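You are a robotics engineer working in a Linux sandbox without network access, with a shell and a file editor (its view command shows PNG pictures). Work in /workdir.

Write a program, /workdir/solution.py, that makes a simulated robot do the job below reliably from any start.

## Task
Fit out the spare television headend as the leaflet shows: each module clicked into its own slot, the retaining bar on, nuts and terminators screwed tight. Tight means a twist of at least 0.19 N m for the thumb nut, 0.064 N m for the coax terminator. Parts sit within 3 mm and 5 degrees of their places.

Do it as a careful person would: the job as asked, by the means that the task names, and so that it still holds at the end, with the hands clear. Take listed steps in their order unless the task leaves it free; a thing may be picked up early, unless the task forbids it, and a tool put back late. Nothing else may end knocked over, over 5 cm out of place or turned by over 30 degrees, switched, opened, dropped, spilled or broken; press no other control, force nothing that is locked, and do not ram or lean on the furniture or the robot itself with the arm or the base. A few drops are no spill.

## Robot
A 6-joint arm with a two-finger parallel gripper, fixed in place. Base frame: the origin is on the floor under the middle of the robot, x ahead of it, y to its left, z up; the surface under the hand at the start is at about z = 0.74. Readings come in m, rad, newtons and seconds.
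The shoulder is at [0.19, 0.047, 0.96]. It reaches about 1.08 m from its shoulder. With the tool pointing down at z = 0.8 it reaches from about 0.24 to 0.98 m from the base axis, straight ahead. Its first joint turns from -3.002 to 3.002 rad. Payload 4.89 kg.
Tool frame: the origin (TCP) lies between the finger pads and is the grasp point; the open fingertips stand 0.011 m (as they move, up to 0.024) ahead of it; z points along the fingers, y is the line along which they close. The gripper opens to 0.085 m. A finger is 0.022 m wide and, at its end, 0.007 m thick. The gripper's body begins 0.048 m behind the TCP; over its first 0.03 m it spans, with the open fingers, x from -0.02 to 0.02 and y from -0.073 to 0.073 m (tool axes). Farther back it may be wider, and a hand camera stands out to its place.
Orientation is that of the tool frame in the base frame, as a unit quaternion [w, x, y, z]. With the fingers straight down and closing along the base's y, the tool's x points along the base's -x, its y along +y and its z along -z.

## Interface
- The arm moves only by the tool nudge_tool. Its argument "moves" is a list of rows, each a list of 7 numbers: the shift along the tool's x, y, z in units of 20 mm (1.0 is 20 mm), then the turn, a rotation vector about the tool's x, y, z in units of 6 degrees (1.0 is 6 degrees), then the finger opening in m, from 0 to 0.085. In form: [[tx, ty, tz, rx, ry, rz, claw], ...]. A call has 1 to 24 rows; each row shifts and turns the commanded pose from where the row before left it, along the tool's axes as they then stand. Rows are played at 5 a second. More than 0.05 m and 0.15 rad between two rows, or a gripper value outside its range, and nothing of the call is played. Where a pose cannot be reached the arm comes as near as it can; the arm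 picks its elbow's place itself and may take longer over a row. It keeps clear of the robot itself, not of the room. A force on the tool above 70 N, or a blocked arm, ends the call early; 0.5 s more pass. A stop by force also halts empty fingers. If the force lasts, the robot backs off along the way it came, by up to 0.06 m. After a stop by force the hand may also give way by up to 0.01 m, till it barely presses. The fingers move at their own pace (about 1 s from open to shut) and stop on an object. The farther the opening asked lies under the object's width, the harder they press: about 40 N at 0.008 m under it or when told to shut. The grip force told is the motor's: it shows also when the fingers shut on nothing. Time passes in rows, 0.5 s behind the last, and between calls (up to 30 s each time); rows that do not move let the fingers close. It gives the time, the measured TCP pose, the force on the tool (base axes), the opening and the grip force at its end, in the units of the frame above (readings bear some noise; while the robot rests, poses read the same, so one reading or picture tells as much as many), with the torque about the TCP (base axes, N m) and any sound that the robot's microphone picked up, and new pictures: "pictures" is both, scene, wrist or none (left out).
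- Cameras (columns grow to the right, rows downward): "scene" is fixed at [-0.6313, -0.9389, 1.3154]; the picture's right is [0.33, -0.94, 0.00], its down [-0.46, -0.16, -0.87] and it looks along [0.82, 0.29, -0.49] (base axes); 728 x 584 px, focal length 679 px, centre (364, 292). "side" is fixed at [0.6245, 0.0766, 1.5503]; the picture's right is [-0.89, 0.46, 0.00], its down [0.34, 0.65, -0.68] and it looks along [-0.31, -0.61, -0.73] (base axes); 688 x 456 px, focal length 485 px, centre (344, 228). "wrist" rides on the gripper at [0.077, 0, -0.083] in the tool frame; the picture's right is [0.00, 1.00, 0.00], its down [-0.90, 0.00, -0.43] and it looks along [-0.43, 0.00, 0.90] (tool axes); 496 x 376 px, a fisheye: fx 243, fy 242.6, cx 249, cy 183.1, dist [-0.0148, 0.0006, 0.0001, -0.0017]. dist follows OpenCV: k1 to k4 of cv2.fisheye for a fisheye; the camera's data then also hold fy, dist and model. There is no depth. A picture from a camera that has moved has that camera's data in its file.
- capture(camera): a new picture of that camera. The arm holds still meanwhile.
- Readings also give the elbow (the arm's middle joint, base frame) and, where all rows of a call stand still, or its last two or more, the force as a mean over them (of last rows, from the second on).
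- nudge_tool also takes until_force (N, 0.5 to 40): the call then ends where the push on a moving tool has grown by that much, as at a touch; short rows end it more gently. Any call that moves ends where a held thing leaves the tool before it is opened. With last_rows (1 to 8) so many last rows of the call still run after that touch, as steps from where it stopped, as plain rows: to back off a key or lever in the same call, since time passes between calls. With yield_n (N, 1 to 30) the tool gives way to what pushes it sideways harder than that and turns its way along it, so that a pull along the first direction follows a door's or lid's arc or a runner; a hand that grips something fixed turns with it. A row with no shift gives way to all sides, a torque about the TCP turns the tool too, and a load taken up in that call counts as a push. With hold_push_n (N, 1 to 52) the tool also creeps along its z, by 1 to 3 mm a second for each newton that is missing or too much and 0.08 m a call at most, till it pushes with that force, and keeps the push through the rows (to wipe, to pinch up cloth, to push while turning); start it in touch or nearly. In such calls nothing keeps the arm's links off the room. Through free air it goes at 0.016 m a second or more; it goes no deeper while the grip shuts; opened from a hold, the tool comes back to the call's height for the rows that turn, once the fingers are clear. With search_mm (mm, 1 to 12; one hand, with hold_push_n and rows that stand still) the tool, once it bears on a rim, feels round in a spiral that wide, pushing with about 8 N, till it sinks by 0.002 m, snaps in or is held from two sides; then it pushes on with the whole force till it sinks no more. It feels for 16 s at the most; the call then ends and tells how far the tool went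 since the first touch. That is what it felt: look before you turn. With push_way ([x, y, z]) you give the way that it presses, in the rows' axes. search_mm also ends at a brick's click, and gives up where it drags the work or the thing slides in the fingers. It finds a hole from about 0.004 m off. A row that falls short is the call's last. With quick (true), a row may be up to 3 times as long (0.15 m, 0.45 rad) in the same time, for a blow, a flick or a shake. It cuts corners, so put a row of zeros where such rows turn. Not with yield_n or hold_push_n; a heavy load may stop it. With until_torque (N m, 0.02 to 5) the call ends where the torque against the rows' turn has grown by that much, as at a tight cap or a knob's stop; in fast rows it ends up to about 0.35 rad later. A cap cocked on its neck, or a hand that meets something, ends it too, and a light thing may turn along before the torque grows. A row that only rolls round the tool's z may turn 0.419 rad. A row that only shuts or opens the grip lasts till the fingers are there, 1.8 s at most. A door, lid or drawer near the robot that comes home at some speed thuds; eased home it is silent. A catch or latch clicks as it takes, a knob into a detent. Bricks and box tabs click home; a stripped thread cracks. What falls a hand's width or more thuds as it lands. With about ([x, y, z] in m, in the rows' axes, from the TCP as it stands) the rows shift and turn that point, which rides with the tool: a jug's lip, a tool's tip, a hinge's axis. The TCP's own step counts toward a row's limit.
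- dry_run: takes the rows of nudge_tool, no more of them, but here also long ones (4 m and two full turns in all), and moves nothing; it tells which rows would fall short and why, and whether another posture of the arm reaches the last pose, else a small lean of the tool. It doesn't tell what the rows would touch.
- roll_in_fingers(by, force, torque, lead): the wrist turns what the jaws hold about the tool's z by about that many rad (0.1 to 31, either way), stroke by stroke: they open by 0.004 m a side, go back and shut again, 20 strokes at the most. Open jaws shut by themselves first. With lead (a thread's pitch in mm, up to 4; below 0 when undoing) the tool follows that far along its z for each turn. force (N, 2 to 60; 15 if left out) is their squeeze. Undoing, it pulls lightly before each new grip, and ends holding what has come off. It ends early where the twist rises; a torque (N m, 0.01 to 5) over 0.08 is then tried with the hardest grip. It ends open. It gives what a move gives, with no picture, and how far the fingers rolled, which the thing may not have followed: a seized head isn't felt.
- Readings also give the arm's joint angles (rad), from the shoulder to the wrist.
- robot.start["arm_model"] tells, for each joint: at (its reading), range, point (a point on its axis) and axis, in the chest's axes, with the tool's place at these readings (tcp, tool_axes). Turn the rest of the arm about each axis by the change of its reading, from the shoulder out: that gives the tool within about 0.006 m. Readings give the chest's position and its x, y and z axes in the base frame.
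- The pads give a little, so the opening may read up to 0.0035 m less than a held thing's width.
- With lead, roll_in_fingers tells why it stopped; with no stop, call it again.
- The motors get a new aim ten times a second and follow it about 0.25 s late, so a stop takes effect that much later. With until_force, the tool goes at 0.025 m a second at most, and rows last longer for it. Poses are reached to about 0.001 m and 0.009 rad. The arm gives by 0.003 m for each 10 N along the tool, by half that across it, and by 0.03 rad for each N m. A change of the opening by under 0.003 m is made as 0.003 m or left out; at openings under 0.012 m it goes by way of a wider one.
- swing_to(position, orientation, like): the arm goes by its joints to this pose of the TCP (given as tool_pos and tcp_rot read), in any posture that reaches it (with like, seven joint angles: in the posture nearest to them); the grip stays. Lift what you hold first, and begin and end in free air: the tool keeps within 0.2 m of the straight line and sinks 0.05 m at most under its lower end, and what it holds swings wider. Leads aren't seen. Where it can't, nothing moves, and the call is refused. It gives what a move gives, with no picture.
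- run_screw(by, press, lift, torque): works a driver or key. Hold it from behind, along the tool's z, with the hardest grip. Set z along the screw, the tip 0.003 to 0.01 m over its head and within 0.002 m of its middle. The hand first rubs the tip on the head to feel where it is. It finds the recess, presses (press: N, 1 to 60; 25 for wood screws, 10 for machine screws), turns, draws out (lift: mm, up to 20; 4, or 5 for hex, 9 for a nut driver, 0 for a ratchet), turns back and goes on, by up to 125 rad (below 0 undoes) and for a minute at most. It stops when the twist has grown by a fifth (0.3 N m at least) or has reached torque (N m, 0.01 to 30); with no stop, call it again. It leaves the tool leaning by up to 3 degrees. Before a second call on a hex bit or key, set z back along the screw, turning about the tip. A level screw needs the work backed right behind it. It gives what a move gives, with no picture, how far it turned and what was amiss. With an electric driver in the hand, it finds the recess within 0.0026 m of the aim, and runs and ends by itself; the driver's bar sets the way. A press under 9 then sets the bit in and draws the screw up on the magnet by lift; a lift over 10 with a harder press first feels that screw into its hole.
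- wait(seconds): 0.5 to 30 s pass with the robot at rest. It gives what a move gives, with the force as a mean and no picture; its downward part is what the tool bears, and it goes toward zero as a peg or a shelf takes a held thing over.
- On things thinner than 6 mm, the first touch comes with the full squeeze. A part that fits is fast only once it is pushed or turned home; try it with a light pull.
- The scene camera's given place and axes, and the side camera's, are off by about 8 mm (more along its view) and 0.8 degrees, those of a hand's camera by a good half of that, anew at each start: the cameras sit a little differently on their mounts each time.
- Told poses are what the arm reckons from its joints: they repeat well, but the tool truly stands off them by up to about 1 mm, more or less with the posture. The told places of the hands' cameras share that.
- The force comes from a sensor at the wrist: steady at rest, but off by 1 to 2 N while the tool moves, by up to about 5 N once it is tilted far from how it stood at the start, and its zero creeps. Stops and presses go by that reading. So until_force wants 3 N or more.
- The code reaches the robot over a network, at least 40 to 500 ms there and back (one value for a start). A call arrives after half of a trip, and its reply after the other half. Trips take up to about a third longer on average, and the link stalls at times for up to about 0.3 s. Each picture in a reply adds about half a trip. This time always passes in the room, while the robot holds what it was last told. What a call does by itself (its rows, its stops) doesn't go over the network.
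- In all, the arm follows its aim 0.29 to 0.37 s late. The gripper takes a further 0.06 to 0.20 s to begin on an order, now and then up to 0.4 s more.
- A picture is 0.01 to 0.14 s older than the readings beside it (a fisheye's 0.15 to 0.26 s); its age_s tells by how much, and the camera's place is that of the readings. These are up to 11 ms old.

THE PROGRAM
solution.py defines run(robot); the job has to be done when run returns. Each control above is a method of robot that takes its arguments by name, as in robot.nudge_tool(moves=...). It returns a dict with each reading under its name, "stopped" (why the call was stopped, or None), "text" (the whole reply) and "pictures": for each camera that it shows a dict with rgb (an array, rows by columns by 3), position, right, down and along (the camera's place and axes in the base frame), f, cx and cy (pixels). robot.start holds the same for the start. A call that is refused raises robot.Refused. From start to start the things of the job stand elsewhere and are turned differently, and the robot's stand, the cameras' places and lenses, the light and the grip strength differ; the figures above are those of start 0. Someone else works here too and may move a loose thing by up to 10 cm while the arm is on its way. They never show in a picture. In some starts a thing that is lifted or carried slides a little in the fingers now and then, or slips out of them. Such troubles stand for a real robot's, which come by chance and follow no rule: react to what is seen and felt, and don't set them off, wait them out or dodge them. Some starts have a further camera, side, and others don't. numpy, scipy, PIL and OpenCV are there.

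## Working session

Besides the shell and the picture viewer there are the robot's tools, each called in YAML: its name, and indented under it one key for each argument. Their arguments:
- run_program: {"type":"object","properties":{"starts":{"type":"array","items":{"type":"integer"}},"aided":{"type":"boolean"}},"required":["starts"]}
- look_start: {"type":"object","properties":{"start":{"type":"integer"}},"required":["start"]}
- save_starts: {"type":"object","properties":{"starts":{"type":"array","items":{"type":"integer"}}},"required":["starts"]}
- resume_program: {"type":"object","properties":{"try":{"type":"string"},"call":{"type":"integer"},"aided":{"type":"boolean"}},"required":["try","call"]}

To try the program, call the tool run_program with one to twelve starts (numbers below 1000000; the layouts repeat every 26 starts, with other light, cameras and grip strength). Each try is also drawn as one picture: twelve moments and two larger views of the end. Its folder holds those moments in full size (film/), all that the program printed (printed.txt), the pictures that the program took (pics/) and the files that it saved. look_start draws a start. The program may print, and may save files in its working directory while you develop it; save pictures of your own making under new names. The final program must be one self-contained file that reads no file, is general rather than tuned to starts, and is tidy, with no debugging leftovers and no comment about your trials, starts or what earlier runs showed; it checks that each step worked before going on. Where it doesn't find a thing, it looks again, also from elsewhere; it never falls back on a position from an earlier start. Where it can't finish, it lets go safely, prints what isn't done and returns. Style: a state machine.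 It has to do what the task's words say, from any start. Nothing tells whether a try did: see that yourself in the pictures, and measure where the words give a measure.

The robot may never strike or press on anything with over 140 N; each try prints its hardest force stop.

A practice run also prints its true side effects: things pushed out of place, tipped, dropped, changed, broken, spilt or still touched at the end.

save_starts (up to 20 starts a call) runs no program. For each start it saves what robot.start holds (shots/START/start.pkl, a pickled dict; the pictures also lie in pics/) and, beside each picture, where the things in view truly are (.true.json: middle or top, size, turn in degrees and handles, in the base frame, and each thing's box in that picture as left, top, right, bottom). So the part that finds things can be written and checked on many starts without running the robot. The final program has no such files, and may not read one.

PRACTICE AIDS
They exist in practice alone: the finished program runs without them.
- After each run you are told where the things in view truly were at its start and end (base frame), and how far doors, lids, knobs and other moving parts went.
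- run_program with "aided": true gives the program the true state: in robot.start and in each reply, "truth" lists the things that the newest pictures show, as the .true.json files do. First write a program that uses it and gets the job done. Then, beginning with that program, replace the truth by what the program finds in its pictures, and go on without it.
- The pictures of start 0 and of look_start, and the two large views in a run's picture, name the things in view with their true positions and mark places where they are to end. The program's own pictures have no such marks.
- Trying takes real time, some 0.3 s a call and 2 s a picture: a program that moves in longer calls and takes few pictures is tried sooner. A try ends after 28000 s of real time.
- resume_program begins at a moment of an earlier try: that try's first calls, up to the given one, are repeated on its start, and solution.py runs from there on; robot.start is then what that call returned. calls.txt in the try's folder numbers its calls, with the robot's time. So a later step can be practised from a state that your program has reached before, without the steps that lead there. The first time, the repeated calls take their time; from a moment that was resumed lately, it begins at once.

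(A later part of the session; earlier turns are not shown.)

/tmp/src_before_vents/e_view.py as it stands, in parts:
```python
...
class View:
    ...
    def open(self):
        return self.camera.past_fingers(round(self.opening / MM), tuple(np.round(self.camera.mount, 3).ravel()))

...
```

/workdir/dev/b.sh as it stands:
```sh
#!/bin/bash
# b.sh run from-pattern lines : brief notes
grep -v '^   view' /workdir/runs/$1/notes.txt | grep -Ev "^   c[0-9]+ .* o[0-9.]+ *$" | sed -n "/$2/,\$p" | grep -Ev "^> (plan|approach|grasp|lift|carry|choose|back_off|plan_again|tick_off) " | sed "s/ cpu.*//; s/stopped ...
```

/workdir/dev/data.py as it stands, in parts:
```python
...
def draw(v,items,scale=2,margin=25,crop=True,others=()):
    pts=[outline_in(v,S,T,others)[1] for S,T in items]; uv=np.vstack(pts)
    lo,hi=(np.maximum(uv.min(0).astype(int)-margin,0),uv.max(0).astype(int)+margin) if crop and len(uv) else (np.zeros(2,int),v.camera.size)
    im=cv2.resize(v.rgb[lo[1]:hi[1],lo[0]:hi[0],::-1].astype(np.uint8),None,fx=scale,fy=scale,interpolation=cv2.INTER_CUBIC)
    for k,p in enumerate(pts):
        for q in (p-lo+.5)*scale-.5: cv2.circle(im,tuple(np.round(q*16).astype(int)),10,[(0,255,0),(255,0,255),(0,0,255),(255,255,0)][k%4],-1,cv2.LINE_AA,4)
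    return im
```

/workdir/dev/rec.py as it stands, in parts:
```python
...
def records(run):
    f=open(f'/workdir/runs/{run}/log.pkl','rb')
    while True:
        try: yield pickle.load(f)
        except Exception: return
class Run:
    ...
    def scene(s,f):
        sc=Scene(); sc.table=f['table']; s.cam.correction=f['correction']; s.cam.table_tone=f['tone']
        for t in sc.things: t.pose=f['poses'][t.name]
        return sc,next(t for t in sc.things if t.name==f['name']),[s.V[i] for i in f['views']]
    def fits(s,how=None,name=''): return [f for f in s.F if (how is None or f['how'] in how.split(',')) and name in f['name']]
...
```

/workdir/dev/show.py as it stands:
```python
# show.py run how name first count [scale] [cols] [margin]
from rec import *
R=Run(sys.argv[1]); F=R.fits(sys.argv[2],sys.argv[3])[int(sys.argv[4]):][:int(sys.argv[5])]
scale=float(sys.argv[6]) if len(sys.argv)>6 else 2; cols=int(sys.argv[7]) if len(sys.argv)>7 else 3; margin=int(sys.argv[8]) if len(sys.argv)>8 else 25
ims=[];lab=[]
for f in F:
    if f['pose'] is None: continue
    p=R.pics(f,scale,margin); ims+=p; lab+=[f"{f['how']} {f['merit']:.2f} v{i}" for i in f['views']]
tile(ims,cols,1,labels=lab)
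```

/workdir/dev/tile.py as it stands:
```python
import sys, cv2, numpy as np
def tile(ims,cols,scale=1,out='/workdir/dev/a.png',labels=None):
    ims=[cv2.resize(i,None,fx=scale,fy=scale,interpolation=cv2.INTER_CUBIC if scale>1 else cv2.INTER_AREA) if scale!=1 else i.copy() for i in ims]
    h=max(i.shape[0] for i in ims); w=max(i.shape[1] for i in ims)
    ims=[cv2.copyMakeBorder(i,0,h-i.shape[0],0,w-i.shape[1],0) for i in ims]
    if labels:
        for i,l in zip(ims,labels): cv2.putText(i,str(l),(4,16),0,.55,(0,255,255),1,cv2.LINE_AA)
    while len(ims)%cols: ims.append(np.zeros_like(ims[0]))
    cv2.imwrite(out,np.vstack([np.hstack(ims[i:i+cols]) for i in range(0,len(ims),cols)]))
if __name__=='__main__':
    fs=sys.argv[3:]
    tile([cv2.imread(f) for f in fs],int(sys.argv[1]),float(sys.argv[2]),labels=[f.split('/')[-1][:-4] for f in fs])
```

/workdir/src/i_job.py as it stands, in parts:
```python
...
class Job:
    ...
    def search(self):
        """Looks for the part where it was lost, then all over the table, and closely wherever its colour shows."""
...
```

```bash
cd /workdir/dev; W=150 ./b.sh 025_start119 '^> inspect purple' 260 | tail -n +111 | grep -Ev "^  follow (card stand|module stand|yellow|blank|fan|retain|left|right|front|rear)" | head -90; OMP_NUM_THREADS=1 python show.py 025_start119 find purple 0 1 2 3 60
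```

```text
> search purple card t863
  find purple card 0.52 at[-312,105,60] tilt28 TRUE[-1.1,1.1,0.7]
  find retaining bar 0.70 at[-103,-189,7] tilt0 moved 1.2 TRUE[-0.3,0.4,-0.6]
  find purple card 0.53 at[-312,104,61] tilt27 TRUE[-0.8,1.4,-0.6]
  find purple card 0.51 at[-312,105,60] tilt28 TRUE[-1.0,1.1,0.7]
!! purple card: it is not in sight
   c232 p[407.6,703.6,980.3] d[0.1,-0.0,-0.1] F[-0.1,-0.6,-0.4] o0.0851 {uf25}  
> search purple card t940
  find purple card 0.53 at[-308,102,62] tilt25 TRUE[-2.2,5.7,-1.3]
  find purple card 0.53 at[-312,104,61] tilt28 TRUE[-0.5,1.5,-0.6]
  find purple card 0.53 at[-312,101,59] tilt0 TRUE[1.3,4.4,1.3]
!! purple card: it is not in sight
   c247 p[474.8,700.1,978.2] d[-0.1,0.2,-0.2] F[-0.3,0.0,-0.1] o0.0851 {uf25}  
> search purple card t1015
  find purple card 0.52 at[-312,105,60] tilt28 TRUE[-1.1,1.3,0.3]
  find purple card 0.54 at[-310,105,59] tilt0 TRUE[-3.0,2.1,1.2]
  find purple card 0.60 at[-311,106,48] tilt7 TRUE[-2.7,1.4,12.6]
> inspect purple card t1078
  follow purple card 0.50 at[-311,105,47] tilt7 moved 2.9 TRUE[-2.3,1.9,13.3]
  find purple card 0.50 at[-312,105,60] tilt28 moved 38.3 TRUE[-1.0,1.2,0.2]
> find_stand_again purple card t1088
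  find card stand 0.82 at[-367,46,18] tilt0 moved 0.7 TRUE[-0.3,0.9,-0.4]
  ways [[0.5, 0.72], [0.49, 0.76]]
  pocket purple card 0.49 at[-317,115,59] tilt0 moved 99.9 TRUE[-4.7,-9.4,1.6]
  pocket yellow card 0.76 at[-374,-16,59] tilt0 moved 99.9 TRUE[-0.4,0.9,-0.5]
> inspect purple card t1101
  follow purple card 0.45 at[-317,116,58] tilt1 moved 3.9 TRUE[-5.9,-10.0,2.3]
  find purple card 0.45 at[-308,90,59] tilt0 moved 27.0 TRUE[5.9,14.3,1.3]
> search purple card t1110
  find purple card 0.56 at[-312,103,59] tilt0 TRUE[0.0,2.5,1.3]
> inspect purple card t1123
  follow purple card 0.45 at[-313,104,59] tilt1 moved 2.2 TRUE[-0.0,1.6,1.7]
  find purple card 0.49 at[-311,104,59] tilt0 moved 7.3 TRUE[-1.7,2.3,1.3]
> search purple card t1135
  find purple card 0.52 at[-312,105,60] tilt28 TRUE[-0.9,1.1,0.6]
  find purple card 0.58 at[-314,112,59] tilt0 TRUE[-4.5,-5.5,1.3]
> inspect purple card t1183
  follow purple card 0.42 at[-316,114,60] tilt2 moved 4.5 TRUE[-5.2,-7.8,0.7]
  find purple card 0.61 at[-308,103,61] tilt25 moved 39.7 TRUE[-2.8,5.0,-0.6]
  polish purple card 1.00 at[-308,103,61] tilt25 moved 0.0 TRUE[-2.7,5.0,-0.8]
  plan cost 0.15 stops 0 grasp 34 w36 lift 0.050
  confirm purple card 0.52 at[-309,103,61] tilt26 moved 3.0 TRUE[-2.5,4.3,-1.0]
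  polish purple card 1.00 at[-309,104,61] tilt27 moved 0.0 TRUE[-3.1,4.3,-0.8]
   c290 p[404.8,624.8,860.3] d[-5.3,-5.0,14.6] F[-0.7,-0.7,0.9] o0.0544 {uf6} STOP 
!! purple card: the fingers met something
   c291 p[390.2,613.3,900.4] d[-0.6,-0.1,-0.6] F[-0.6,-0.1,-0.7] o0.0544 {uf25}  
> inspect purple card t1216
  follow purple card 0.43 at[-310,106,61] tilt29 moved 6.0 TRUE[-2.5,2.9,-0.4]
  find purple card 0.42 at[-305,84,59] tilt0 moved 137.9 TRUE[9.7,22.2,1.3]
> search purple card t1226
  find purple card 0.53 at[-313,105,60] tilt27 TRUE[0.2,1.3,0.8]
  find purple card 0.56 at[-309,84,59] tilt0 TRUE[12.2,18.4,1.3]
> inspect purple card t1274
  follow purple card 0.38 at[-309,85,59] tilt0 moved 2.0 TRUE[12.0,18.4,1.8]
  find purple card 0.46 at[-312,101,59] tilt0 moved 112.0 TRUE[1.8,4.8,1.3]
> find_stand_again purple card t1288
  find card stand 0.79 at[-367,46,18] tilt0 moved 1.4 TRUE[-0.4,1.0,-0.4]
  ways [[0.46, 0.67], [0.5, 0.82]]
  pocket purple card 0.50 at[-318,116,59] tilt0 moved 98.5 TRUE[-3.8,-10.0,1.7]
  pocket yellow card 0.82 at[-374,-16,59] tilt0 moved 99.4 TRUE[-0.2,0.4,-0.4]
> inspect purple card t1300
  follow purple card 0.46 at[-318,115,60] tilt0 moved 2.3 TRUE[-3.7,-9.0,0.6]
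  find purple card 0.54 at[-313,105,60] tilt28 moved 46.1 TRUE[0.0,1.6,0.3]
> search purple card t1311
  find purple card 0.46 at[-310,97,66] tilt17 TRUE[3.6,8.8,-5.2]
  find purple card 0.52 at[-311,99,59] tilt0 TRUE[2.8,6.6,1.2]
```

View /workdir/dev/a.png

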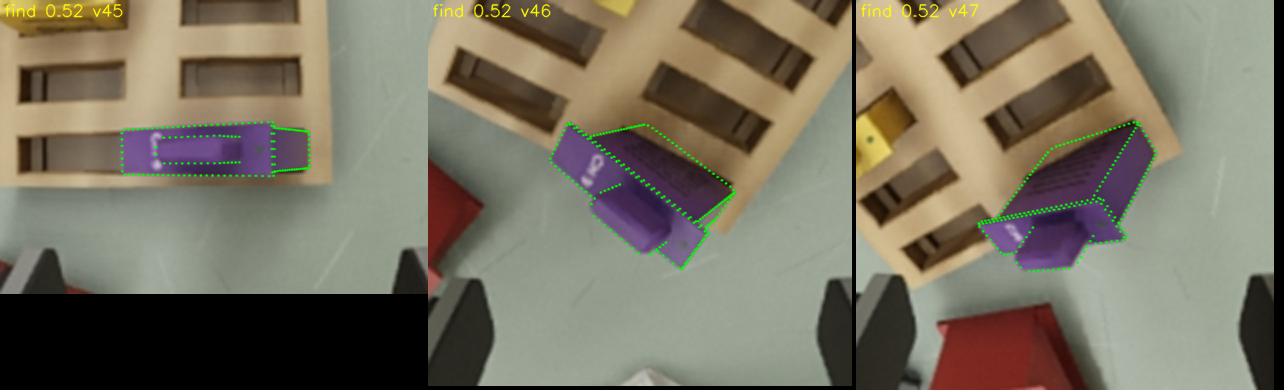

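```bash
cd /workdir/dev; grep -v "^   view" ../runs/025_start119/notes.txt | grep -B12 -A28 "the arm was stopped" | cut -c1-200; W=175 ./b.sh 025_start119 '^> inspect fan' 30
```

```text
   c330 t1393.7 n15 p[434.1,656.9,888.2] d[-0.4,0.4,0.3] r[1,-3,-3] F[-0.3,0.0,-0.7] o0.0544   
   c331 t1397.7 n15 p[435.8,651.2,903.8] d[0.1,0.0,-0.5] r[4,-6,2] F[-0.3,0.2,-0.6] o0.0544   
  confirm purple card 0.46 at[-316,100,47] tilt12 moved 1.2 TRUE[5.3,2.7,13.2] cpu313
  polish purple card 1.00 at[-316,101,47] tilt12 moved 0.0 TRUE[5.3,2.6,13.1] cpu313
> grasp purple card t1398 w1786
   c332 t1399.7 n1 p[435.3,653.0,890.3] d[0.1,-0.4,0.6] r[0,3,5] F[-0.5,0.0,-0.2] o0.0544   
   c333 t1402.9 n14 p[435.5,660.5,857.0] d[0.7,-2.1,11.4] r[2,1,5] F[-0.6,-0.2,-1.5] o0.0557 {'until_force': 6} stopped in row 12: the force on the tool changed by as much as was asked; the commanded 
!! purple card: the fingers met something
> back_off purple card t1403 w1790
   c334 t1405.8 n6 p[435.1,651.2,904.8] d[-0.7,0.0,0.7] r[0,4,2] F[-0.4,0.1,-1.9] o0.0557 {'until_force': 25}  
> inspect purple card t1406 w1794
   c335 t1409.6 n9 p[458.6,645.3,863.7] d[-0.9,-0.3,1.7] r[-2,-1,-1] F[0.0,-0.0,0.2] o0.0541  stopped in row 9: the held thing left the tool; the commanded pose is now the measured one 
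!! purple card: the arm was stopped: stopped in row 9: the held thing left the tool; the commanded pose is now the measured one
> back_off purple card t1410 w1800
   c336 t1411.4 n3 p[458.6,645.3,883.7] d[0.0,0.0,0.0] r[0,0,0] F[-1.0,-0.1,-0.6] o0.0541 {'until_force': 25}  
> inspect purple card t1411 w1801
   c337 t1414.3 n6 p[459.6,645.5,861.9] d[0.1,-0.1,-0.1] r[-2,-1,-1] F[-0.4,-0.5,0.4] o0.0541   
   c338 t1416.1 n1 p[459.6,645.5,861.9] d[0.0,-0.0,-0.0] r[-1,0,0] F[-0.5,-0.5,0.5] o0.0848   
   c339 t1421.1 n15 p[427.0,663.6,870.3] d[0.5,0.4,0.2] r[6,1,-5] F[-0.2,0.2,0.3] o0.0848   
  follow purple card 0.27 at[-317,104,47] tilt11 moved 97.4 TRUE[13.7,-15.2,20.7] cpu315
  find purple card 0.55 at[-272,108,59] tilt1 moved 131.7 TRUE[-20.8,13.0,8.5] cpu318
> find_stand_again purple card t1421 w1816
   c340 t1428.3 n11 p[382.2,640.1,1031.5] d[-0.2,0.3,-0.1] r[1,0,5] F[-1.2,-1.0,0.6] o0.0848   
   c341 t1432.2 n11 p[279.5,658.5,1022.3] d[0.5,1.1,0.1] r[-4,3,-1] F[0.1,-0.5,-0.7] o0.0848   
   c342 t1436.4 n14 p[314.1,721.9,1022.4] d[-0.1,0.1,0.2] r[3,-1,4] F[-0.6,-0.6,-0.1] o0.0848   
  find card stand 0.84 at[-367,33,18] tilt0 moved 20.5 TRUE[0.1,1.3,-0.3] cpu320
  ways [[0.41, 0.66], [0.4, 0.77]]
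  pocket purple card 0.40 at[-309,101,58] tilt0 moved 98.9 TRUE[10.2,-7.4,8.8] cpu321
  pocket yellow card 0.77 at[-377,-27,59] tilt0 moved 99.4 TRUE[-0.1,1.0,-0.4] cpu321
  follow card stand 0.88 at[-367,33,17] tilt0 moved 0.4 TRUE[0.0,1.3,-0.1] cpu321
> inspect purple card t1436 w1833
   c343 t1441.8 n11 p[459.1,645.1,861.8] d[-0.4,-0.5,-0.2] r[-1,-1,-5] F[-0.3,-0.1,0.3] o0.0848   
   c344 t1446.7 n15 p[426.7,662.4,870.1] d[0.2,-0.8,-0.0] r[0,3,1] F[-0.2,-0.2,-0.2] o0.0848   
  follow purple card 0.27 at[-316,104,46] tilt11 moved 97.3 TRUE[13.6,-15.2,21.0] cpu323
  find purple card 0.55 at[-273,112,59] tilt1 moved 55.2 TRUE[-23.1,9.4,8.6] cpu326
> search purple card t1447 w1847
   c345 t1454.0 n11 p[459.6,645.8,964.0] d[0.1,0.2,-0.1] r[0,-1,1] F[-0.8,-0.2,0.1] o0.0848   
   c346 t1457.8 n11 p[379.5,663.4,961.2] d[-0.1,0.2,0.7] r[-2,1,1] F[-0.4,-0.5,-0.4] o0.0848   
   c347 t1462.2 n14 p[402.9,706.5,960.7] d[-0.2,-0.8,0.2] r[4,-4,-3] F[-0.6,-0.3,-0.6] o0.0848   
  follow card stand 0.84 at[-367,33,17] tilt0 moved 0.3 TRUE[-0.2,1.2,0.0] cpu328
  follow yellow card 0.79 at[-377,-27,59] tilt1 moved 1.5 TRUE[-0.2,0.3,-0.4] cpu328
> inspect fan module t1702
  follow fan module 0.16 at[259,186,15] tilt91 moved 103.1 TRUE[48.0,0.5,2.2]
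  find fan module 0.88 at[294,220,16] tilt89 moved 51.2 TRUE[-0.2,1.2,1.0]
  follow module stand 0.96 at[298,70,17] tilt0 moved 0.9 TRUE[0.2,0.8,0.0]
!! fan module: it is not where it was
   c426 p[895.4,313.6,858.2] d[-0.2,-0.2,-0.4] F[-0.6,-0.2,-0.3] o0.0848 {uf25}  
> inspect fan module t1719
  follow fan module 0.88 at[294,220,17] tilt89 moved 0.9 TRUE[-0.2,1.3,0.3]
  level fan module 1.00 at[294,220,18] tilt89 moved 0.0 TRUE[-0.1,1.6,-0.9]
  plan cost 2.16 stops 0 grasp 18 w36 lift 0.025 TIGHT
  confirm fan module 0.86 at[294,219,17] tilt89 moved 1.2 TRUE[-0.1,1.9,-0.0]
  level fan module 1.00 at[294,219,18] tilt89 moved 0.0 TRUE[-0.1,1.7,-0.9]
   c433 p[947.6,258.2,778.5] d[-0.3,0.1,-0.1] F[-1.2,-0.1,0.9] o0.0541 {uf6}  
   c435 p[948.2,258.0,802.9] d[0.3,-0.1,-0.7] F[-1.5,0.0,-0.8] o0.0371 {uf15}  
  sight chassis 1.00 at[0,0,59] tilt0 moved 0.5 TRUE[0.4,1.1,-0.9]
  held fan module 0.57 at[54,-1,190] tilt39 slid[11.5,-0.6,11.4][0.4,-38.5,-0.1] TRUE[-0.3,1.7,-0.3]
!! fan module: it has swung in the fingers
   c439 p[663.2,301.8,975.1] d[0.4,-0.1,-0.1] F[-1.4,-1.3,-0.4] o0.0358 {uf15}  
  from hand cost 0.12 stops 0 swing 0
  held fan module 0.69 at[89,-2,180] tilt1 slid[-0.3,0.7,1.1][0.3,0.8,0.0] TRUE[0.1,1.3,0.2]
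  sight chassis 0.81 at[0,0,59] tilt0 moved 0.1 TRUE[0.1,1.0,-0.9]
> insert fan module t1770
   c442 p[660.9,303.6,955.4] d[0.2,-0.6,0.0] F[-0.5,-0.4,-0.9] o0.0358 {uf6}  
   c443 p[660.7,303.6,933.7] d[0.0,-0.6,0.3] F[-1.2,-0.7,0.3] o0.0358 {uf13}  
  guides at (0, 0)
   c444 p[660.8,303.5,875.4] d[0.1,-0.7,0.0] F[-0.4,-0.4,-1.1] o0.0358 {uf20}  
> press fan module t1788
   c449 p[651.9,312.1,883.3] d[0.2,-0.9,22.5] F[-0.9,0.2,2.6] o0.0 {uf25} STOP {'heard': 'snap'}
  press 0.5 snap
> inspect retaining bar t1798
```

```bash
cd /workdir/dev; grep -v "^   view" ../runs/025_start117/notes.txt | sed -n '/^> grasp power/,/swung/p' | cut -c1-200 | head -20;  W=175 ./b.sh 025_start117 'from hand cost 0.80' 24; W=175 ./b.sh 025_start117 '^> inspect rear' 40; grep "module stand" ../runs/025_start117/notes.txt; ls ../runs/025_start117; head -c 1500 ../runs/025_start117/calls.txt | tail -c 600
```

```text
> grasp power module t157 w331
   c33 t158.6 n1 p[-22.1,-936.2,809.1] d[0.0,0.2,0.2] r[0,1,3] F[3.3,1.1,-0.9] o0.0543   
   c34 t162.2 n14 p[6.6,-951.3,778.2] d[-0.1,0.3,0.4] r[0,1,3] F[3.3,1.2,-0.8] o0.0543 {'until_force': 6}  
   c35 t163.8 n1 p[6.3,-951.2,779.1] d[-0.4,0.4,1.3] r[0,1,3] F[3.2,0.9,0.3] o0.0384   
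> lift power module t164 w335
   c36 t165.8 n6 p[6.7,-951.9,802.6] d[0.0,-0.3,-0.2] r[5,2,3] F[3.9,1.3,-3.4] o0.0375 {'until_force': 15}  
> carry power module t166 w337
   c37 t171.4 n21 p[339.1,-774.8,929.9] d[-0.2,0.5,-0.1] r[4,0,3] F[3.1,0.5,-4.6] o0.0361   
   c38 t176.2 n20 p[518.3,-445.6,999.0] d[-0.7,0.4,-0.1] r[-2,0,4] F[1.9,0.8,-3.6] o0.0361   
   c39 t179.3 n10 p[426.5,-537.5,979.2] d[-0.5,0.3,0.1] r[-1,-3,-3] F[1.9,0.7,-3.8] o0.0361   
  held power module 0.78 at[-181,-2,217] tilt73 slid[11.9,0.0,13.5][0.0,-73.4,-0.0] TRUE[4.7,4.6,4.7] cpu51
!! power module: it has swung in the fingers
> grasp power module t330 w531
   c92 t330.9 n1 p[549.0,-99.0,810.4] d[0.1,-0.1,-0.1] r[-4,3,-1] F[3.4,1.0,-0.6] o0.0543   
   c93 t334.5 n14 p[580.1,-99.5,778.1] d[-0.2,-0.3,-0.2] r[-4,0,-1] F[3.3,0.8,-0.7] o0.0543 {'until_force': 6}  
   c94 t336.1 n1 p[580.1,-99.4,778.2] d[-0.2,-0.2,-0.1] r[-4,0,-1] F[3.2,0.9,-0.5] o0.0361   
> lift power module t336 w536
   c95 t338.1 n6 p[580.8,-99.5,803.2] d[0.5,-0.3,-0.1] r[-4,0,-1] F[3.3,0.7,-4.9] o0.0361 {'until_force': 15}  
> carry power module t338 w538
   c96 t344.4 n20 p[539.5,-357.2,983.6] d[-0.2,-0.3,-0.5] r[1,-4,-6] F[1.3,1.0,-4.4] o0.0361   
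  from hand cost 0.80 stops 1 swing -15
  held power module 0.95 at[-593,-160,59] tilt79 slid[3.3,1.0,4.1][-0.1,-4.9,-0.1] TRUE[0.8,-0.1,0.1]
> put_down power module t293
   c81 p[573.4,-98.8,783.8] d[-0.2,1.2,2.3] F[1.0,0.8,1.3] o0.0361 {uf10}  
   c82 p[574.2,-98.6,780.1] d[0.6,1.4,16.6] F[3.6,0.6,-3.3] o0.0361 {uf3} STOP 
> inspect power module t302
  follow power module 0.36 at[-591,-162,14] tilt80 moved 6.5 TRUE[2.1,-1.9,7.6]
  find power module 0.75 at[-591,-160,22] tilt89 moved 22.3 TRUE[1.2,-0.2,-0.2]
  level power module 1.00 at[-590,-160,23] tilt89 moved 0.0 TRUE[1.5,0.4,-1.5]
  plan cost 0.52 stops 0 grasp 37 w36 lift 0.025
  confirm power module 0.70 at[-590,-160,22] tilt89 moved 1.2 TRUE[2.2,0.3,-0.8]
  level power module 1.00 at[-590,-160,23] tilt89 moved 0.0 TRUE[1.5,0.4,-1.5]
   c93 p[580.1,-99.5,778.1] d[-0.2,-0.3,-0.2] F[3.3,0.8,-0.7] o0.0543 {uf6}  
   c95 p[580.8,-99.5,803.2] d[0.5,-0.3,-0.1] F[3.3,0.7,-4.9] o0.0361 {uf15}  
  sight chassis 1.00 at[0,1,59] tilt0 moved 0.6 TRUE[0.1,0.7,-1.5]
  held power module 0.72 at[-134,-3,180] tilt1 slid[1.3,-0.3,1.8][0.2,-0.9,-0.2] TRUE[-0.1,0.2,-0.4]
  sight chassis 0.90 at[0,0,59] tilt0 moved 0.5 TRUE[0.1,0.2,-1.5]
> insert power module t352
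   c100 p[446.8,-518.9,946.0] d[0.1,0.0,-0.3] F[-1.5,1.9,-3.8] o0.0361 {uf6}  
   c101 p[446.4,-519.3,924.1] d[-0.3,-0.4,-0.2] F[-1.2,2.3,-3.4] o0.0361 {uf13}  
  guides at (0, 0)
   c102 p[446.6,-518.7,866.2] d[-0.1,0.2,-0.1] F[0.6,5.3,-1.2] o0.0361 {uf20}  
> press power module t370
   c107 p[436.9,-528.9,883.5] d[0.2,-0.7,22.1] F[-0.2,0.3,1.0] o0.0 {uf25} STOP {'heard': 'snap'}
> inspect rear terminator t1663
  follow rear terminator 0.86 at[309,180,6] tilt90 moved 1.1 TRUE[1.0,-0.6,-0.5]
  hole 1.030689762404875 None
  level rear terminator 1.00 at[309,180,7] tilt90 moved 0.0 TRUE[0.9,-0.7,-1.6]
  plan cost 3.05 stops 2 grasp 8 w15 lift 0.025
  confirm rear terminator 0.80 at[308,178,7] tilt90 moved 1.7 TRUE[1.4,-2.3,-1.4]
  level rear terminator 1.00 at[309,180,7] tilt90 moved 0.0 TRUE[0.8,-0.8,-1.6]
   c414 p[221.6,-936.2,802.1] d[-9.5,13.4,32.0] F[2.7,-0.3,1.2] o0.0333 {uf6} STOP 
!! rear terminator: the fingers met something
   c415 p[212.9,-923.8,821.1] d[-0.9,1.2,-0.9] F[2.0,0.6,-1.2] o0.0333 {uf25}  
> inspect rear terminator t1727
  follow rear terminator 0.85 at[308,180,7] tilt89 moved 20.1 TRUE[0.4,-1.2,-1.5]
  hole None 1.1313318525867837
  level rear terminator 1.00 at[309,180,7] tilt90 moved 0.0 TRUE[0.6,-0.9,-1.6]
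  plan cost 3.16 stops 2 grasp 23 w15 lift 0.025
  confirm rear terminator 0.89 at[309,179,7] tilt90 moved 0.8 TRUE[1.4,-0.6,-1.6]
  level rear terminator 1.00 at[309,180,7] tilt90 moved 0.0 TRUE[0.9,-0.8,-1.6]
   c426 p[221.2,-936.2,802.1] d[-9.8,13.4,32.0] F[2.7,0.2,1.4] o0.0333 {uf6} STOP 
!! rear terminator: the fingers met something
   c427 p[213.4,-924.7,820.9] d[-0.3,0.5,-1.1] F[1.9,0.6,-1.0] o0.0333 {uf25}  
> inspect rear terminator t1800
  follow rear terminator 0.88 at[309,180,7] tilt89 moved 20.2 TRUE[0.8,-0.7,-1.4]
  hole None 1.1636701858712444
  level rear terminator 1.00 at[309,180,7] tilt90 moved 0.0 TRUE[0.7,-0.7,-1.6]
  plan cost 3.39 stops 2 grasp 7 w15 lift 0.025
  confirm rear terminator 0.90 at[309,179,7] tilt90 moved 0.5 TRUE[1.0,-1.0,-1.5]
  level rear terminator 1.00 at[309,180,7] tilt90 moved 0.0 TRUE[0.7,-0.7,-1.6]
   c439 p[234.6,-953.8,769.2] d[0.7,-0.2,-0.7] F[0.7,0.4,-0.8] o0.0333 {uf6}  
   c441 p[234.1,-953.8,794.2] d[0.2,-0.2,-0.7] F[0.6,0.3,-1.0] o0.0148 {uf15}  
  held rear terminator 0.56 at[170,-219,32] tilt90 slid[-0.3,0.4,0.0][-0.0,-0.1,-0.0] TRUE[-1.4,-0.2,-1.7]
> put_down rear terminator t1887
   c444 p[60.2,-572.3,775.0] d[-0.3,-0.0,-0.1] F[-0.5,0.4,-0.4] o0.0148 {uf10}  
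   c445 p[59.9,-572.1,769.2] d[-0.6,0.2,12.1] F[-0.3,0.3,0.4] o0.0148 {uf3} STOP 
> inspect rear terminator t1896
  follow rear terminator 0.88 at[171,-218,7] tilt89 moved 2.8 TRUE[0.2,0.3,-1.0]
  hole 1.2608793215951786 0.14174798278729206
  level rear terminator 1.00 at[171,-218,7] tilt90 moved 0.0 TRUE[0.7,-0.2,-1.6]
  plan cost 1.88 stops 1 grasp 3 w15 lift 0.025
  confirm rear terminator 0.89 at[172,-218,7] tilt90 moved 1.2 TRUE[1.5,0.8,-1.5]
  level rear terminator 1.00 at[171,-218,7] tilt90 moved 0.0 TRUE[0.7,-0.2,-1.6]
  find module stand 0.73 at[287,70,18] tilt0 TRUE[-5.8,-7.6,-1.4] cpu21
calls.txt
film
film.png
log.pkl
notes.txt
pics
printed.txt
solution.py
tool
44 188.9 s nudge_tool
45 190.5 s nudge_tool
46 193.6 s nudge_tool
47 196.8 s nudge_tool
48 198.2 s nudge_tool
49 200.9 s nudge_tool
50 202.3 s nudge_tool
51 204.9 s nudge_tool
52 206.3 s nudge_tool
53 208.9 s nudge_tool
54 210.3 s nudge_tool
55 213.0 s nudge_tool
56 214.4 s nudge_tool
57 217.2 s nudge_tool
58 218.8 s nudge_tool
59 221.3 s nudge_tool
60 225.3 s nudge_tool
61 229.1 s nudge_tool
62 232.1 s nudge_tool
63 235.1 s nudge_tool
64 236.7 s nudge_tool
65 239.8 s nudge_tool
66 243.1 s nudge_tool
67 244.5 s nudge_tool
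68 247.1 s nudge_tool
69 248.6 s nudge_tool
70 251.2 s nudge_tool
7
```

```bash
cd /workdir/dev; cat > t_ms.py <<'EOF'
from rec import *
run=sys.argv[1]; name=sys.argv[2]; last=None
for r in records(run):
    if r['kind']=='view':
        for t in r['truth'] or []:
            if t['name']==name:
                k=(tuple(np.round(t['centre'],3)),[v for kk,v in t.items() if 'turn' in kk or 'yaw' in kk])
                if k!=last: print(r['id'],r['call'],r['t'],[float(x) for x in k[0]],k[1])
                last=k
EOF
python t_ms.py 025_start117 'module stand'; OMP_NUM_THREADS=1 python - <<'EOF'
from rec import *
R=Run('025_start117'); ims=[];lab=[]
for f in R.fits('follow','power')[:1]+R.fits('confirm','power')[:1]+R.fits('find','module stand')[:1]:
    sc,t,vs=R.scene(f); ms=R.fits('find','module stand')[0]['pose']; pm=R.fits('follow','power')[0]['pose']
    for v in vs[:2] if f['how']!='find' else []:
        ims.append(draw(v,[(sc.module_stand.shape,ms),(sc.parts[0].shape,pm)],1.3,40)); lab.append(f['how'])
tile(ims,3,1,labels=lab)
EOF
```

```text
7 7 31.2 [0.172, -0.875, 0.758] [-135.0]
34 97 349.1 [0.21, -0.847, 0.758] [-112.0]
115 429 1804.5 [0.211, -0.848, 0.758] [-112.0]
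```

View /workdir/dev/a.png

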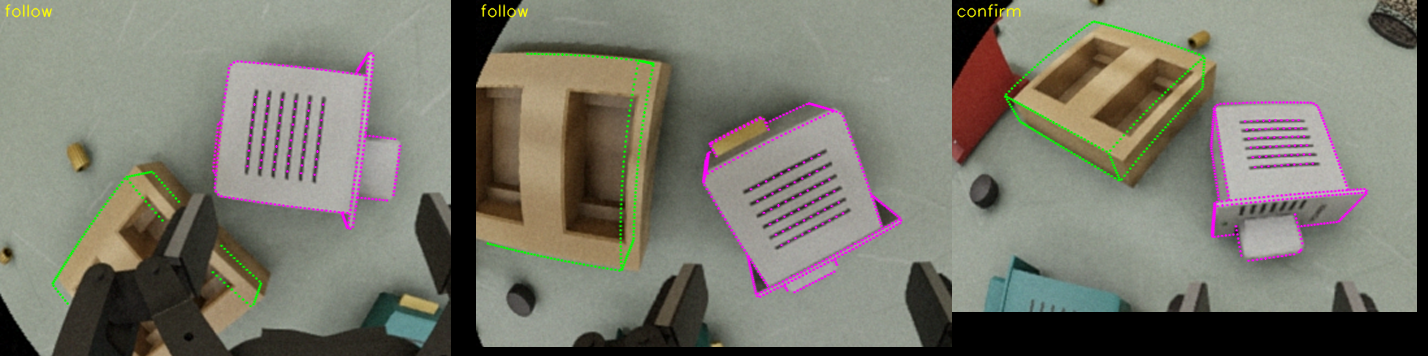

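```bash
cd /workdir/dev; python - <<'EOF'
import glob,re
for f in sorted(glob.glob('../runs/02[0-5]_*/notes.txt')):
    L=[l for l in open(f).read().split('\n') if not l.startswith('   view')]
    for i,l in enumerate(L):
        if l.startswith('!!') and ('slipped' in l):
            st=[x for x in L[:i] if x.startswith('> ')][-1].split()[1]
            calls=[x for x in L[:i] if re.match(r'   c\d',x)]
            z=[re.search(r'p\[[^,]*,[^,]*,([^\]]*)',c).group(1) for c in calls[-3:]]
            row=re.search(r'in row (\d+)',calls[-1]); n=re.search(r' n(\d+)',calls[-1]).group(1)
            print(f.split('/')[2][4:],l[3:16],st,z,row and row.group(1),n)
        if l.startswith('  held') and 'slid' in l:
            sw=float(re.search(r'\]\[[^,]*,([^,]*),',l).group(1))
            if abs(sw)>8: print('      SWING',f.split('/')[2][4:],l[7:20],sw)
EOF
```

```text
      SWING start48 power module  8.5
      SWING start48 front termina 19.8
start53 purple card:  lift ['855.8', '855.9', '889.5'] 8 11
start53 front termina put_down ['789.4', '770.2', '766.4'] 5 15
start54 left thumb nu carry ['769.7', '795.3', '904.8'] 9 23
start54 rear terminat carry ['772.3', '797.4', '980.0'] 18 19
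start56 fan module: i carry ['772.0', '797.2', '871.1'] 5 18
start56 rear terminat carry ['771.8', '796.8', '801.8'] 5 17
start57 rear terminat carry ['792.2', '829.3', '888.9'] 9 16
      SWING start58 front termina 18.8
start60 white card: i lift ['855.8', '856.0', '894.5'] 9 11
      SWING start60 front termina 12.0
      SWING start60 front termina 51.5
      SWING start60 front termina -30.0
      SWING start60 front termina 35.2
      SWING start60 front termina -16.4
start60 front termina carry ['769.7', '794.2', '853.7'] 6 21
      SWING start60 front termina -30.7
start60 rear terminat carry ['792.2', '904.7', '794.8'] 12 15
start61 retaining bar carry ['768.4', '792.8', '865.8'] 6 17
start62 blank filler: carry ['768.2', '793.2', '941.2'] 10 14
start62 blank filler: carry ['768.1', '793.0', '842.6'] 5 14
      SWING start62 front termina 30.1
      SWING start89 power module  39.7
start90 purple card:  lift ['856.3', '856.4', '886.6'] 7 11
start90 blank filler: carry ['768.2', '793.5', '795.6'] 1 14
start90 front termina carry ['772.5', '797.4', '801.8'] 14 19
start91 power module: carry ['777.8', '802.2', '898.5'] 13 18
      SWING start93 retaining bar 16.7
start94 rear terminat carry ['812.2', '831.9', '899.0'] 8 16
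start96 blank filler: carry ['768.9', '793.6', '923.0'] 7 18
start96 retaining bar carry ['769.2', '793.7', '928.4'] 12 21
      SWING start96 front termina -29.1
start102 blank filler: lift ['762.8', '763.1', '787.7'] 6 6
start104 blank filler: carry ['761.8', '786.7', '786.3'] 10 15
start105 front termina put_down ['834.2', '793.5', '776.0'] 7 7
      SWING start107 fan module 0. -8.4
start108 left thumb nu carry ['769.6', '794.4', '828.7'] 5 22
      SWING start108 front termina 19.0
start109 fan module: i carry ['770.2', '794.4', '844.8'] 6 20
      SWING start109 fan module 0. -9.8
start110 green card: i lift ['855.2', '855.5', '890.1'] 8 11
start110 rear terminat carry ['771.5', '796.6', '798.5'] 9 15
start112 front termina carry ['769.0', '792.9', '990.9'] 11 19
start112 rear terminat carry ['792.8', '905.9', '852.8'] 9 15
start113 front termina carry ['792.2', '893.6', '937.7'] 6 16
start115 orange card:  lift ['855.7', '855.9', '903.4'] 11 11
start115 blank filler: carry ['788.1', '826.6', '815.1'] 7 15
      SWING start117 power module  -73.4
start119 purple card:  lift ['856.1', '856.2', '905.5'] 11 11
      SWING start119 fan module 0. -38.5
start119 rear terminat carry ['772.0', '796.9', '891.5'] 5 21
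start120 front termina carry ['769.9', '795.4', '828.4'] 9 16
start120 rear terminat lift ['768.8', '769.6', '784.7'] 5 6
      SWING start123 retaining bar 8.6
start124 left thumb nu carry ['794.4', '901.1', '877.5'] 12 21
      SWING start124 left thumb nu -34.5
start124 front termina lift ['768.2', '768.1', '789.9'] 6 6
start124 front termina lift ['767.5', '767.6', '789.3'] 6 6
start132 rear terminat lift ['771.0', '771.9', '795.8'] 6 6
```

```bash
cd /workdir/dev; grep -h "find module stand" ../runs/02[0-5]_*/notes.txt | awk '{print $4,$5}' | sort -k2 | tr '\n' ';'; echo; for f in ../runs/02[0-5]_*/notes.txt; do grep -m1 "follow card stand" $f | awk '{printf "%s %s; ", $4,$9}'; done
```

```text
0.76 at[244,70,18];0.82 at[254,71,18];0.73 at[287,70,18];0.74 at[288,70,18];0.88 at[297,70,17];0.89 at[297,70,17];0.92 at[297,70,17];0.92 at[297,70,17];0.92 at[297,70,17];0.93 at[297,70,17];0.93 at[297,70,17];0.94 at[297,70,17];0.95 at[297,70,17];0.95 at[297,70,17];0.85 at[297,70,18];0.87 at[297,70,18];0.88 at[297,70,18];0.88 at[297,70,18];0.89 at[297,70,18];0.89 at[297,70,18];0.90 at[297,70,18];0.90 at[297,70,18];0.91 at[297,70,18];0.91 at[297,70,18];0.91 at[297,70,18];0.91 at[297,70,18];0.92 at[297,70,18];0.92 at[297,70,18];0.92 at[297,70,18];0.92 at[297,70,18];0.93 at[297,70,18];0.93 at[297,70,18];0.93 at[297,70,18];0.93 at[297,70,18];0.94 at[297,70,18];0.94 at[297,70,18];0.94 at[297,70,18];0.94 at[297,70,18];0.94 at[297,70,18];0.94 at[297,70,18];0.95 at[297,70,18];0.95 at[297,70,18];0.95 at[297,70,18];0.95 at[297,70,18];0.95 at[297,70,18];0.97 at[297,70,18];0.92 at[298,70,18];0.93 at[298,70,18];0.93 at[298,70,18];0.96 at[298,70,18];
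0.85 TRUE[0.9,-0.3,-0.8]; 0.75 TRUE[-1.4,-0.2,-0.0]; 0.79 TRUE[-0.8,0.2,0.1]; 0.80 TRUE[-0.3,0.9,-1.0]; 0.75 TRUE[0.2,-0.2,-0.1]; 0.83 TRUE[1.8,-0.7,-0.4]; 0.77 TRUE[0.3,-1.2,0.1]; 0.82 TRUE[-2.1,1.8,-0.8]; 0.79 TRUE[1.5,0.1,0.1]; 0.87 TRUE[0.5,1.2,-0.2]; 0.80 TRUE[-0.2,0.2,0.3]; 0.82 TRUE[-1.5,-0.8,0.2]; 0.77 TRUE[-0.0,-0.8,-0.1]; 0.85 TRUE[0.8,-1.0,-0.3]; 0.71 TRUE[-0.1,0.8,-0.1]; 0.75 TRUE[-0.1,1.9,0.1]; 0.84 TRUE[0.8,0.1,0.3]; 0.76 TRUE[1.1,-0.9,0.0]; 0.76 TRUE[-0.4,-0.1,-0.0]; 0.80 TRUE[0.4,0.1,0.3]; 0.76 TRUE[-0.0,0.3,-0.4]; 0.72 TRUE[-0.4,1.0,-0.1]; 0.77 TRUE[1.1,0.5,-0.2]; 0.79 TRUE[0.3,0.0,-0.6]; 0.75 TRUE[0.4,-0.8,-0.8]; 0.75 TRUE[0.5,0.3,-0.5]; 0.32 TRUE[6.8,-26.4,0.5]; 0.78 TRUE[1.1,1.7,-0.5]; 0.80 TRUE[-0.6,-0.4,-0.5]; 0.78 TRUE[0.7,-1.3,-0.1]; 0.84 TRUE[0.4,0.7,-0.6]; 0.76 TRUE[0.1,-0.0,-0.1]; 0.76 TRUE[-1.9,0.6,-0.2]; 0.81 TRUE[1.4,1.2,0.6]; 0.87 TRUE[-0.8,1.3,-0.9]; 0.38 TRUE[20.2,-18.5,-0.4]; 0.81 TRUE[0.6,-0.7,-0.1]; 0.77 TRUE[-1.0,-0.5,-0.1]; 0.75 TRUE[-0.2,-1.4,0.0]; 0.77 TRUE[0.6,0.5,-0.6]; 0.80 TRUE[-0.4,-0.0,0.4]; 0.76 TRUE[-0.1,1.2,0.0]; 0.80 TRUE[0.7,-1.1,-0.9]; 0.72 TRUE[-0.6,2.0,-0.8]; 0.76 TRUE[-1.5,-1.3,-0.2]; 0.74 TRUE[-1.0,-0.2,-0.1]; 0.74 TRUE[-0.5,-0.4,-0.2]; 0.82 TRUE[0.1,-1.2,-0.5]; 
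```

```bash
cd /workdir/dev; grep -E "find module stand 0.(76|82|73|74)" ../runs/02[0-5]_*/notes.txt | cut -c1-120; grep -E "follow card stand 0.3" -B9 ../runs/02[0-5]_*/notes.txt | cut -c1-140 | head -30; sed -n 1,100p ../src/c_models.py
```

```text
../runs/021_start91/notes.txt:  find module stand 0.76 at[244,70,18] tilt0 moved 63.5 TRUE[-5.9,-6.3,-0.2] cpu48
../runs/021_start91/notes.txt:  find module stand 0.82 at[254,71,18] tilt0 moved 10.1 cpu56
../runs/025_start117/notes.txt:  find module stand 0.73 at[287,70,18] tilt0 TRUE[-5.8,-7.6,-1.4] cpu21
../runs/025_start119/notes.txt:  find module stand 0.74 at[288,70,18] tilt0 TRUE[7.1,-6.1,-0.2] cpu23
../runs/023_start104/notes.txt-   c26 t101.8 n1 p[544.8,-318.1,962.7] d[0.1,-0.0,0.5] r[2,0,-2] F[0.8,0.7,-0.3] o0.0851   
../runs/023_start104/notes.txt-   view 18
../runs/023_start104/notes.txt-   c27 t105.3 n11 p[613.9,-297.1,959.5] d[-0.8,-0.3,0.1] r[0,-1,-5] F[-0.4,-0.2,-0.7] o0.0851   
../runs/023_start104/notes.txt-   view 19
../runs/023_start104/notes.txt-   c28 t108.4 n10 p[610.1,-357.7,957.1] d[-0.1,-0.0,0.1] r[0,-4,0] F[-0.4,-0.8,-0.5] o0.0851   
../runs/023_start104/notes.txt-   view 20
../runs/023_start104/notes.txt-  ways [[0.27, 0.23], [0.25, 0.24]]
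../runs/023_start104/notes.txt-  pocket blue card 0.27 at[-323,-43,59] tilt0 moved 2.5 TRUE[-30.5,-20.8,0.4] cpu22
../runs/023_start104/notes.txt-  pocket purple card 0.23 at[-348,44,59] tilt0 moved 2.1 TRUE[9.6,9.7,0.3] cpu22
../runs/023_start104/notes.txt:  follow card stand 0.32 at[-383,-37,18] tilt0 moved 0.4 TRUE[6.8,-26.4,0.5] cpu22
--
../runs/023_start113/notes.txt-   c25 t105.2 n1 p[682.7,572.6,966.3] d[1.2,0.1,-0.5] r[-4,0,-3] F[1.0,-0.7,0.3] o0.0853   
../runs/023_start113/notes.txt-   view 18
../runs/023_start113/notes.txt-   c26 t109.1 n11 p[626.1,625.9,965.2] d[1.0,-0.0,-0.9] r[-5,1,-5] F[0.4,-0.0,-0.3] o0.0853   
../runs/023_start113/notes.txt-   view 19
../runs/023_start113/notes.txt-   c27 t113.3 n14 p[624.1,583.1,966.2] d[0.6,-0.5,0.1] r[-5,1,-2] F[0.1,0.6,0.0] o0.0853   
../runs/023_start113/notes.txt-   view 20
../runs/023_start113/notes.txt-  ways [[0.15, 0.22], [0.18, 0.24]]
../runs/023_start113/notes.txt-  pocket blue card 0.18 at[-300,66,59] tilt0 moved 97.3 TRUE[-13.2,-31.5,-0.4] cpu23
../runs/023_start113/notes.txt-  pocket purple card 0.24 at[-299,159,59] tilt0 moved 97.2 TRUE[3.8,14.6,-0.9] cpu23
../runs/023_start113/notes.txt:  follow card stand 0.38 at[-355,91,18] tilt0 moved 0.6 TRUE[20.2,-18.5,-0.4] cpu23
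from b_shape import *  # BUILD-DROP

# --------------------------------------------------------------------------------------------
# The hand, and the things of the job (sizes in mm)
# --------------------------------------------------------------------------------------------
ALONG_X = frame((0, 0, 0), (0, 0, 1), (1, 0, 0))  # a prism's profile in y and z, drawn out along x


def slab(profile, x):
    x0, x1 = (-x / 2, x / 2) if np.isscalar(x) else x
    profile = np.array(profile, float)
    order = cv2.convexHull(profile.astype(np.float32), returnPoints=False).ravel()
    return Prism(profile[order] * MM, x0 * MM, x1 * MM, at=ALONG_X)


def finger_reach(opening):
    """How far the fingertips stand ahead of the TCP."""
    swing = 37.6 - (85 - opening / MM) / 2
    return (11 + 0.94 * (np.sqrt(57.15 ** 2 - swing ** 2) - 43)) * MM


class Hand:
    """The gripper at one opening: its fingers' shape, and balls that cover it with a safety margin."""

    def __init__(self, opening):
        inner, tip = opening / MM / 2, finger_reach(opening) / MM
        joint = np.array([inner + 7.8, tip - 44.6])
        turn = np.arctan2(37.6, 43) - np.arctan2(joint[0] - 12.7, joint[1] + 76.6)
        knuckle = joint + (17.8, -6.2)
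        crank = np.array([30.6, -83.1]) + 31.7 * np.array([np.cos(turn - 0.12), np.sin(turn - 0.12)])

        def link(a, b, radius):
            along = radius * unit(np.subtract(b, a))
            across = np.array([-along[1], along[0]])
            return [end + way * along * k + side * across * (1.4 - k)
                    for end, way in ((a, -1), (b, 1)) for side in (-1, 1) for k in (0.4, 1)]

        pad = [(inner, tip), (inner + 7.2, tip), (inner + 7.8, tip - 37.5), (inner, tip - 37.5)]
        back = [(inner + 7, tip - 3), (inner + 11, tip - 5), (inner + 14.5, tip - 42), (inner + 2, tip - 42)]
        pieces = [(pad, 22, 1.0), (back, 15, 1.5), (link(joint, knuckle, 6.5), 27, 2.5), (link(knuckle, crank, 7), 27, 3),
                  (link(joint, (12.7, -76.6), 6.5), 39, 2.5), (link(crank, (30.6, -83.1), 7), 27, 3)]
        prisms, balls = [], []
        for profile, width, margin in pieces:
            for side in (-1, 1):
                prisms.append(slab(np.array(profile) * (side, 1), width))
                points = Shape(prisms[-1]).surface((5 if margin < 2 else 11) * MM)
                balls.append(np.column_stack([points, np.full(len(points), margin * MM)]))
        self.pads = len(balls[0]) + len(balls[1])
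        self.shape = Shape(*prisms, box(40, 50, (-90, -50)), box(66, 84, (-130, -72)))
        body = [(x, y, -60, 12) for x in (-11, 0, 11) for y in (-15, 0, 15)]
        body += [(x, y, z, 20) for x in (-16, 16) for y in (-24, 0, 24) for z in (-86, -102)]
        body += [(0, 0, z, 46) for z in range(-122, -240, -20)]
        body += [(-42, y, z, 21) for y in (-18, 0, 18) for z in (-101, -116)]
        body += [(x, y, z, r) for y in (-12, 12) for x, z, r in ((81, -99, 22), (88, -112, 20), (55, -122, 16))]
        self.balls = np.vstack(balls + [np.array(body) * MM])

    @staticmethod
    @functools.lru_cache(maxsize=None)
    def in_mm(opening):
        return Hand(opening * MM)

    @staticmethod
    def at(opening):
        return Hand.in_mm(int(np.clip(round(opening / MM), 0, 85)))


PLATE = 91  # top of the chassis over the table
STUDS, STUD_Y, STUD_TOP, WASHER_TOP = (-175.2, 124.2), -44, 118.5, 95.4
PORT_X, PORTS, PORT_TOP = 166.4, (-16, 26), 104
HANDLE_Y, HANDLE_TOP, FLANGE, BODY = 12.5, 27, 2.5, 72
POCKETS, IN_POCKET = list(itertools.product((-69, -23, 23, 69), (-55, 55))), 85.5
BAR_HEIGHT = 14


def chassis_shape():
    """The chassis stands on the origin, its ports toward +x and its studs along the front, at -y."""
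    prisms = [box(380, 104, (PLATE - 2, PLATE)), box(380, 76.5, (3, PLATE - 1.5)), box(382, 102, (0, 3))]
    for x in STUDS:
        prisms += [cylinder(5.5, (WASHER_TOP, STUD_TOP), (x, STUD_Y), sides=12),
                   cylinder(15, (WASHER_TOP - 1, WASHER_TOP), (x, STUD_Y), sides=12)]
    for y in PORTS:
        prisms += [cylinder(9, (PLATE + 2.5, PORT_TOP), (PORT_X, y), sides=12),
                   cylinder(14, (PLATE, PLATE + 2.5), sides=6, at=shift(PORT_X * MM, y * MM) @ rot_z(np.pi / 2))]
    return Shape(*prisms)


def module_shape(thick, plug=True):
    """A module hangs from the origin, which lies on the underside of its flange; its handle is toward +y."""
    half = BODY / 2
    profile = [(side * y, z) for side in (-1, 1) for y, z in ((half, 0), (half, 3 - BODY), (half - 3, -BODY))]
    prisms = [slab(profile, thick), box(thick + 3, (-48, 44), (0, FLANGE)),
              box(12, (HANDLE_Y - 18, HANDLE_Y + 18), (0.5, HANDLE_TOP), bevel=2.5)]
    vents = [(np.array([side * thick / 2, y, -20.5 - 7 * k]) * MM, (0, 1, 0), (side, 0, 0))
             for side in (-1, 1) for y in range(-18, 19, 4) for k in range(6)]
    return Shape(*prisms, *[box(4, (-3, 27), (-BODY - 8, -BODY))] * plug, grooves=vents)


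def easel_shape():
    """The leaflet leans back from the origin, toward +y, over its foot."""
    return Shape(box(420, (0, 1), (0, 297), at=rot_x(-28 * DEG)), box(420, (2, 190), (0, 1)))
```

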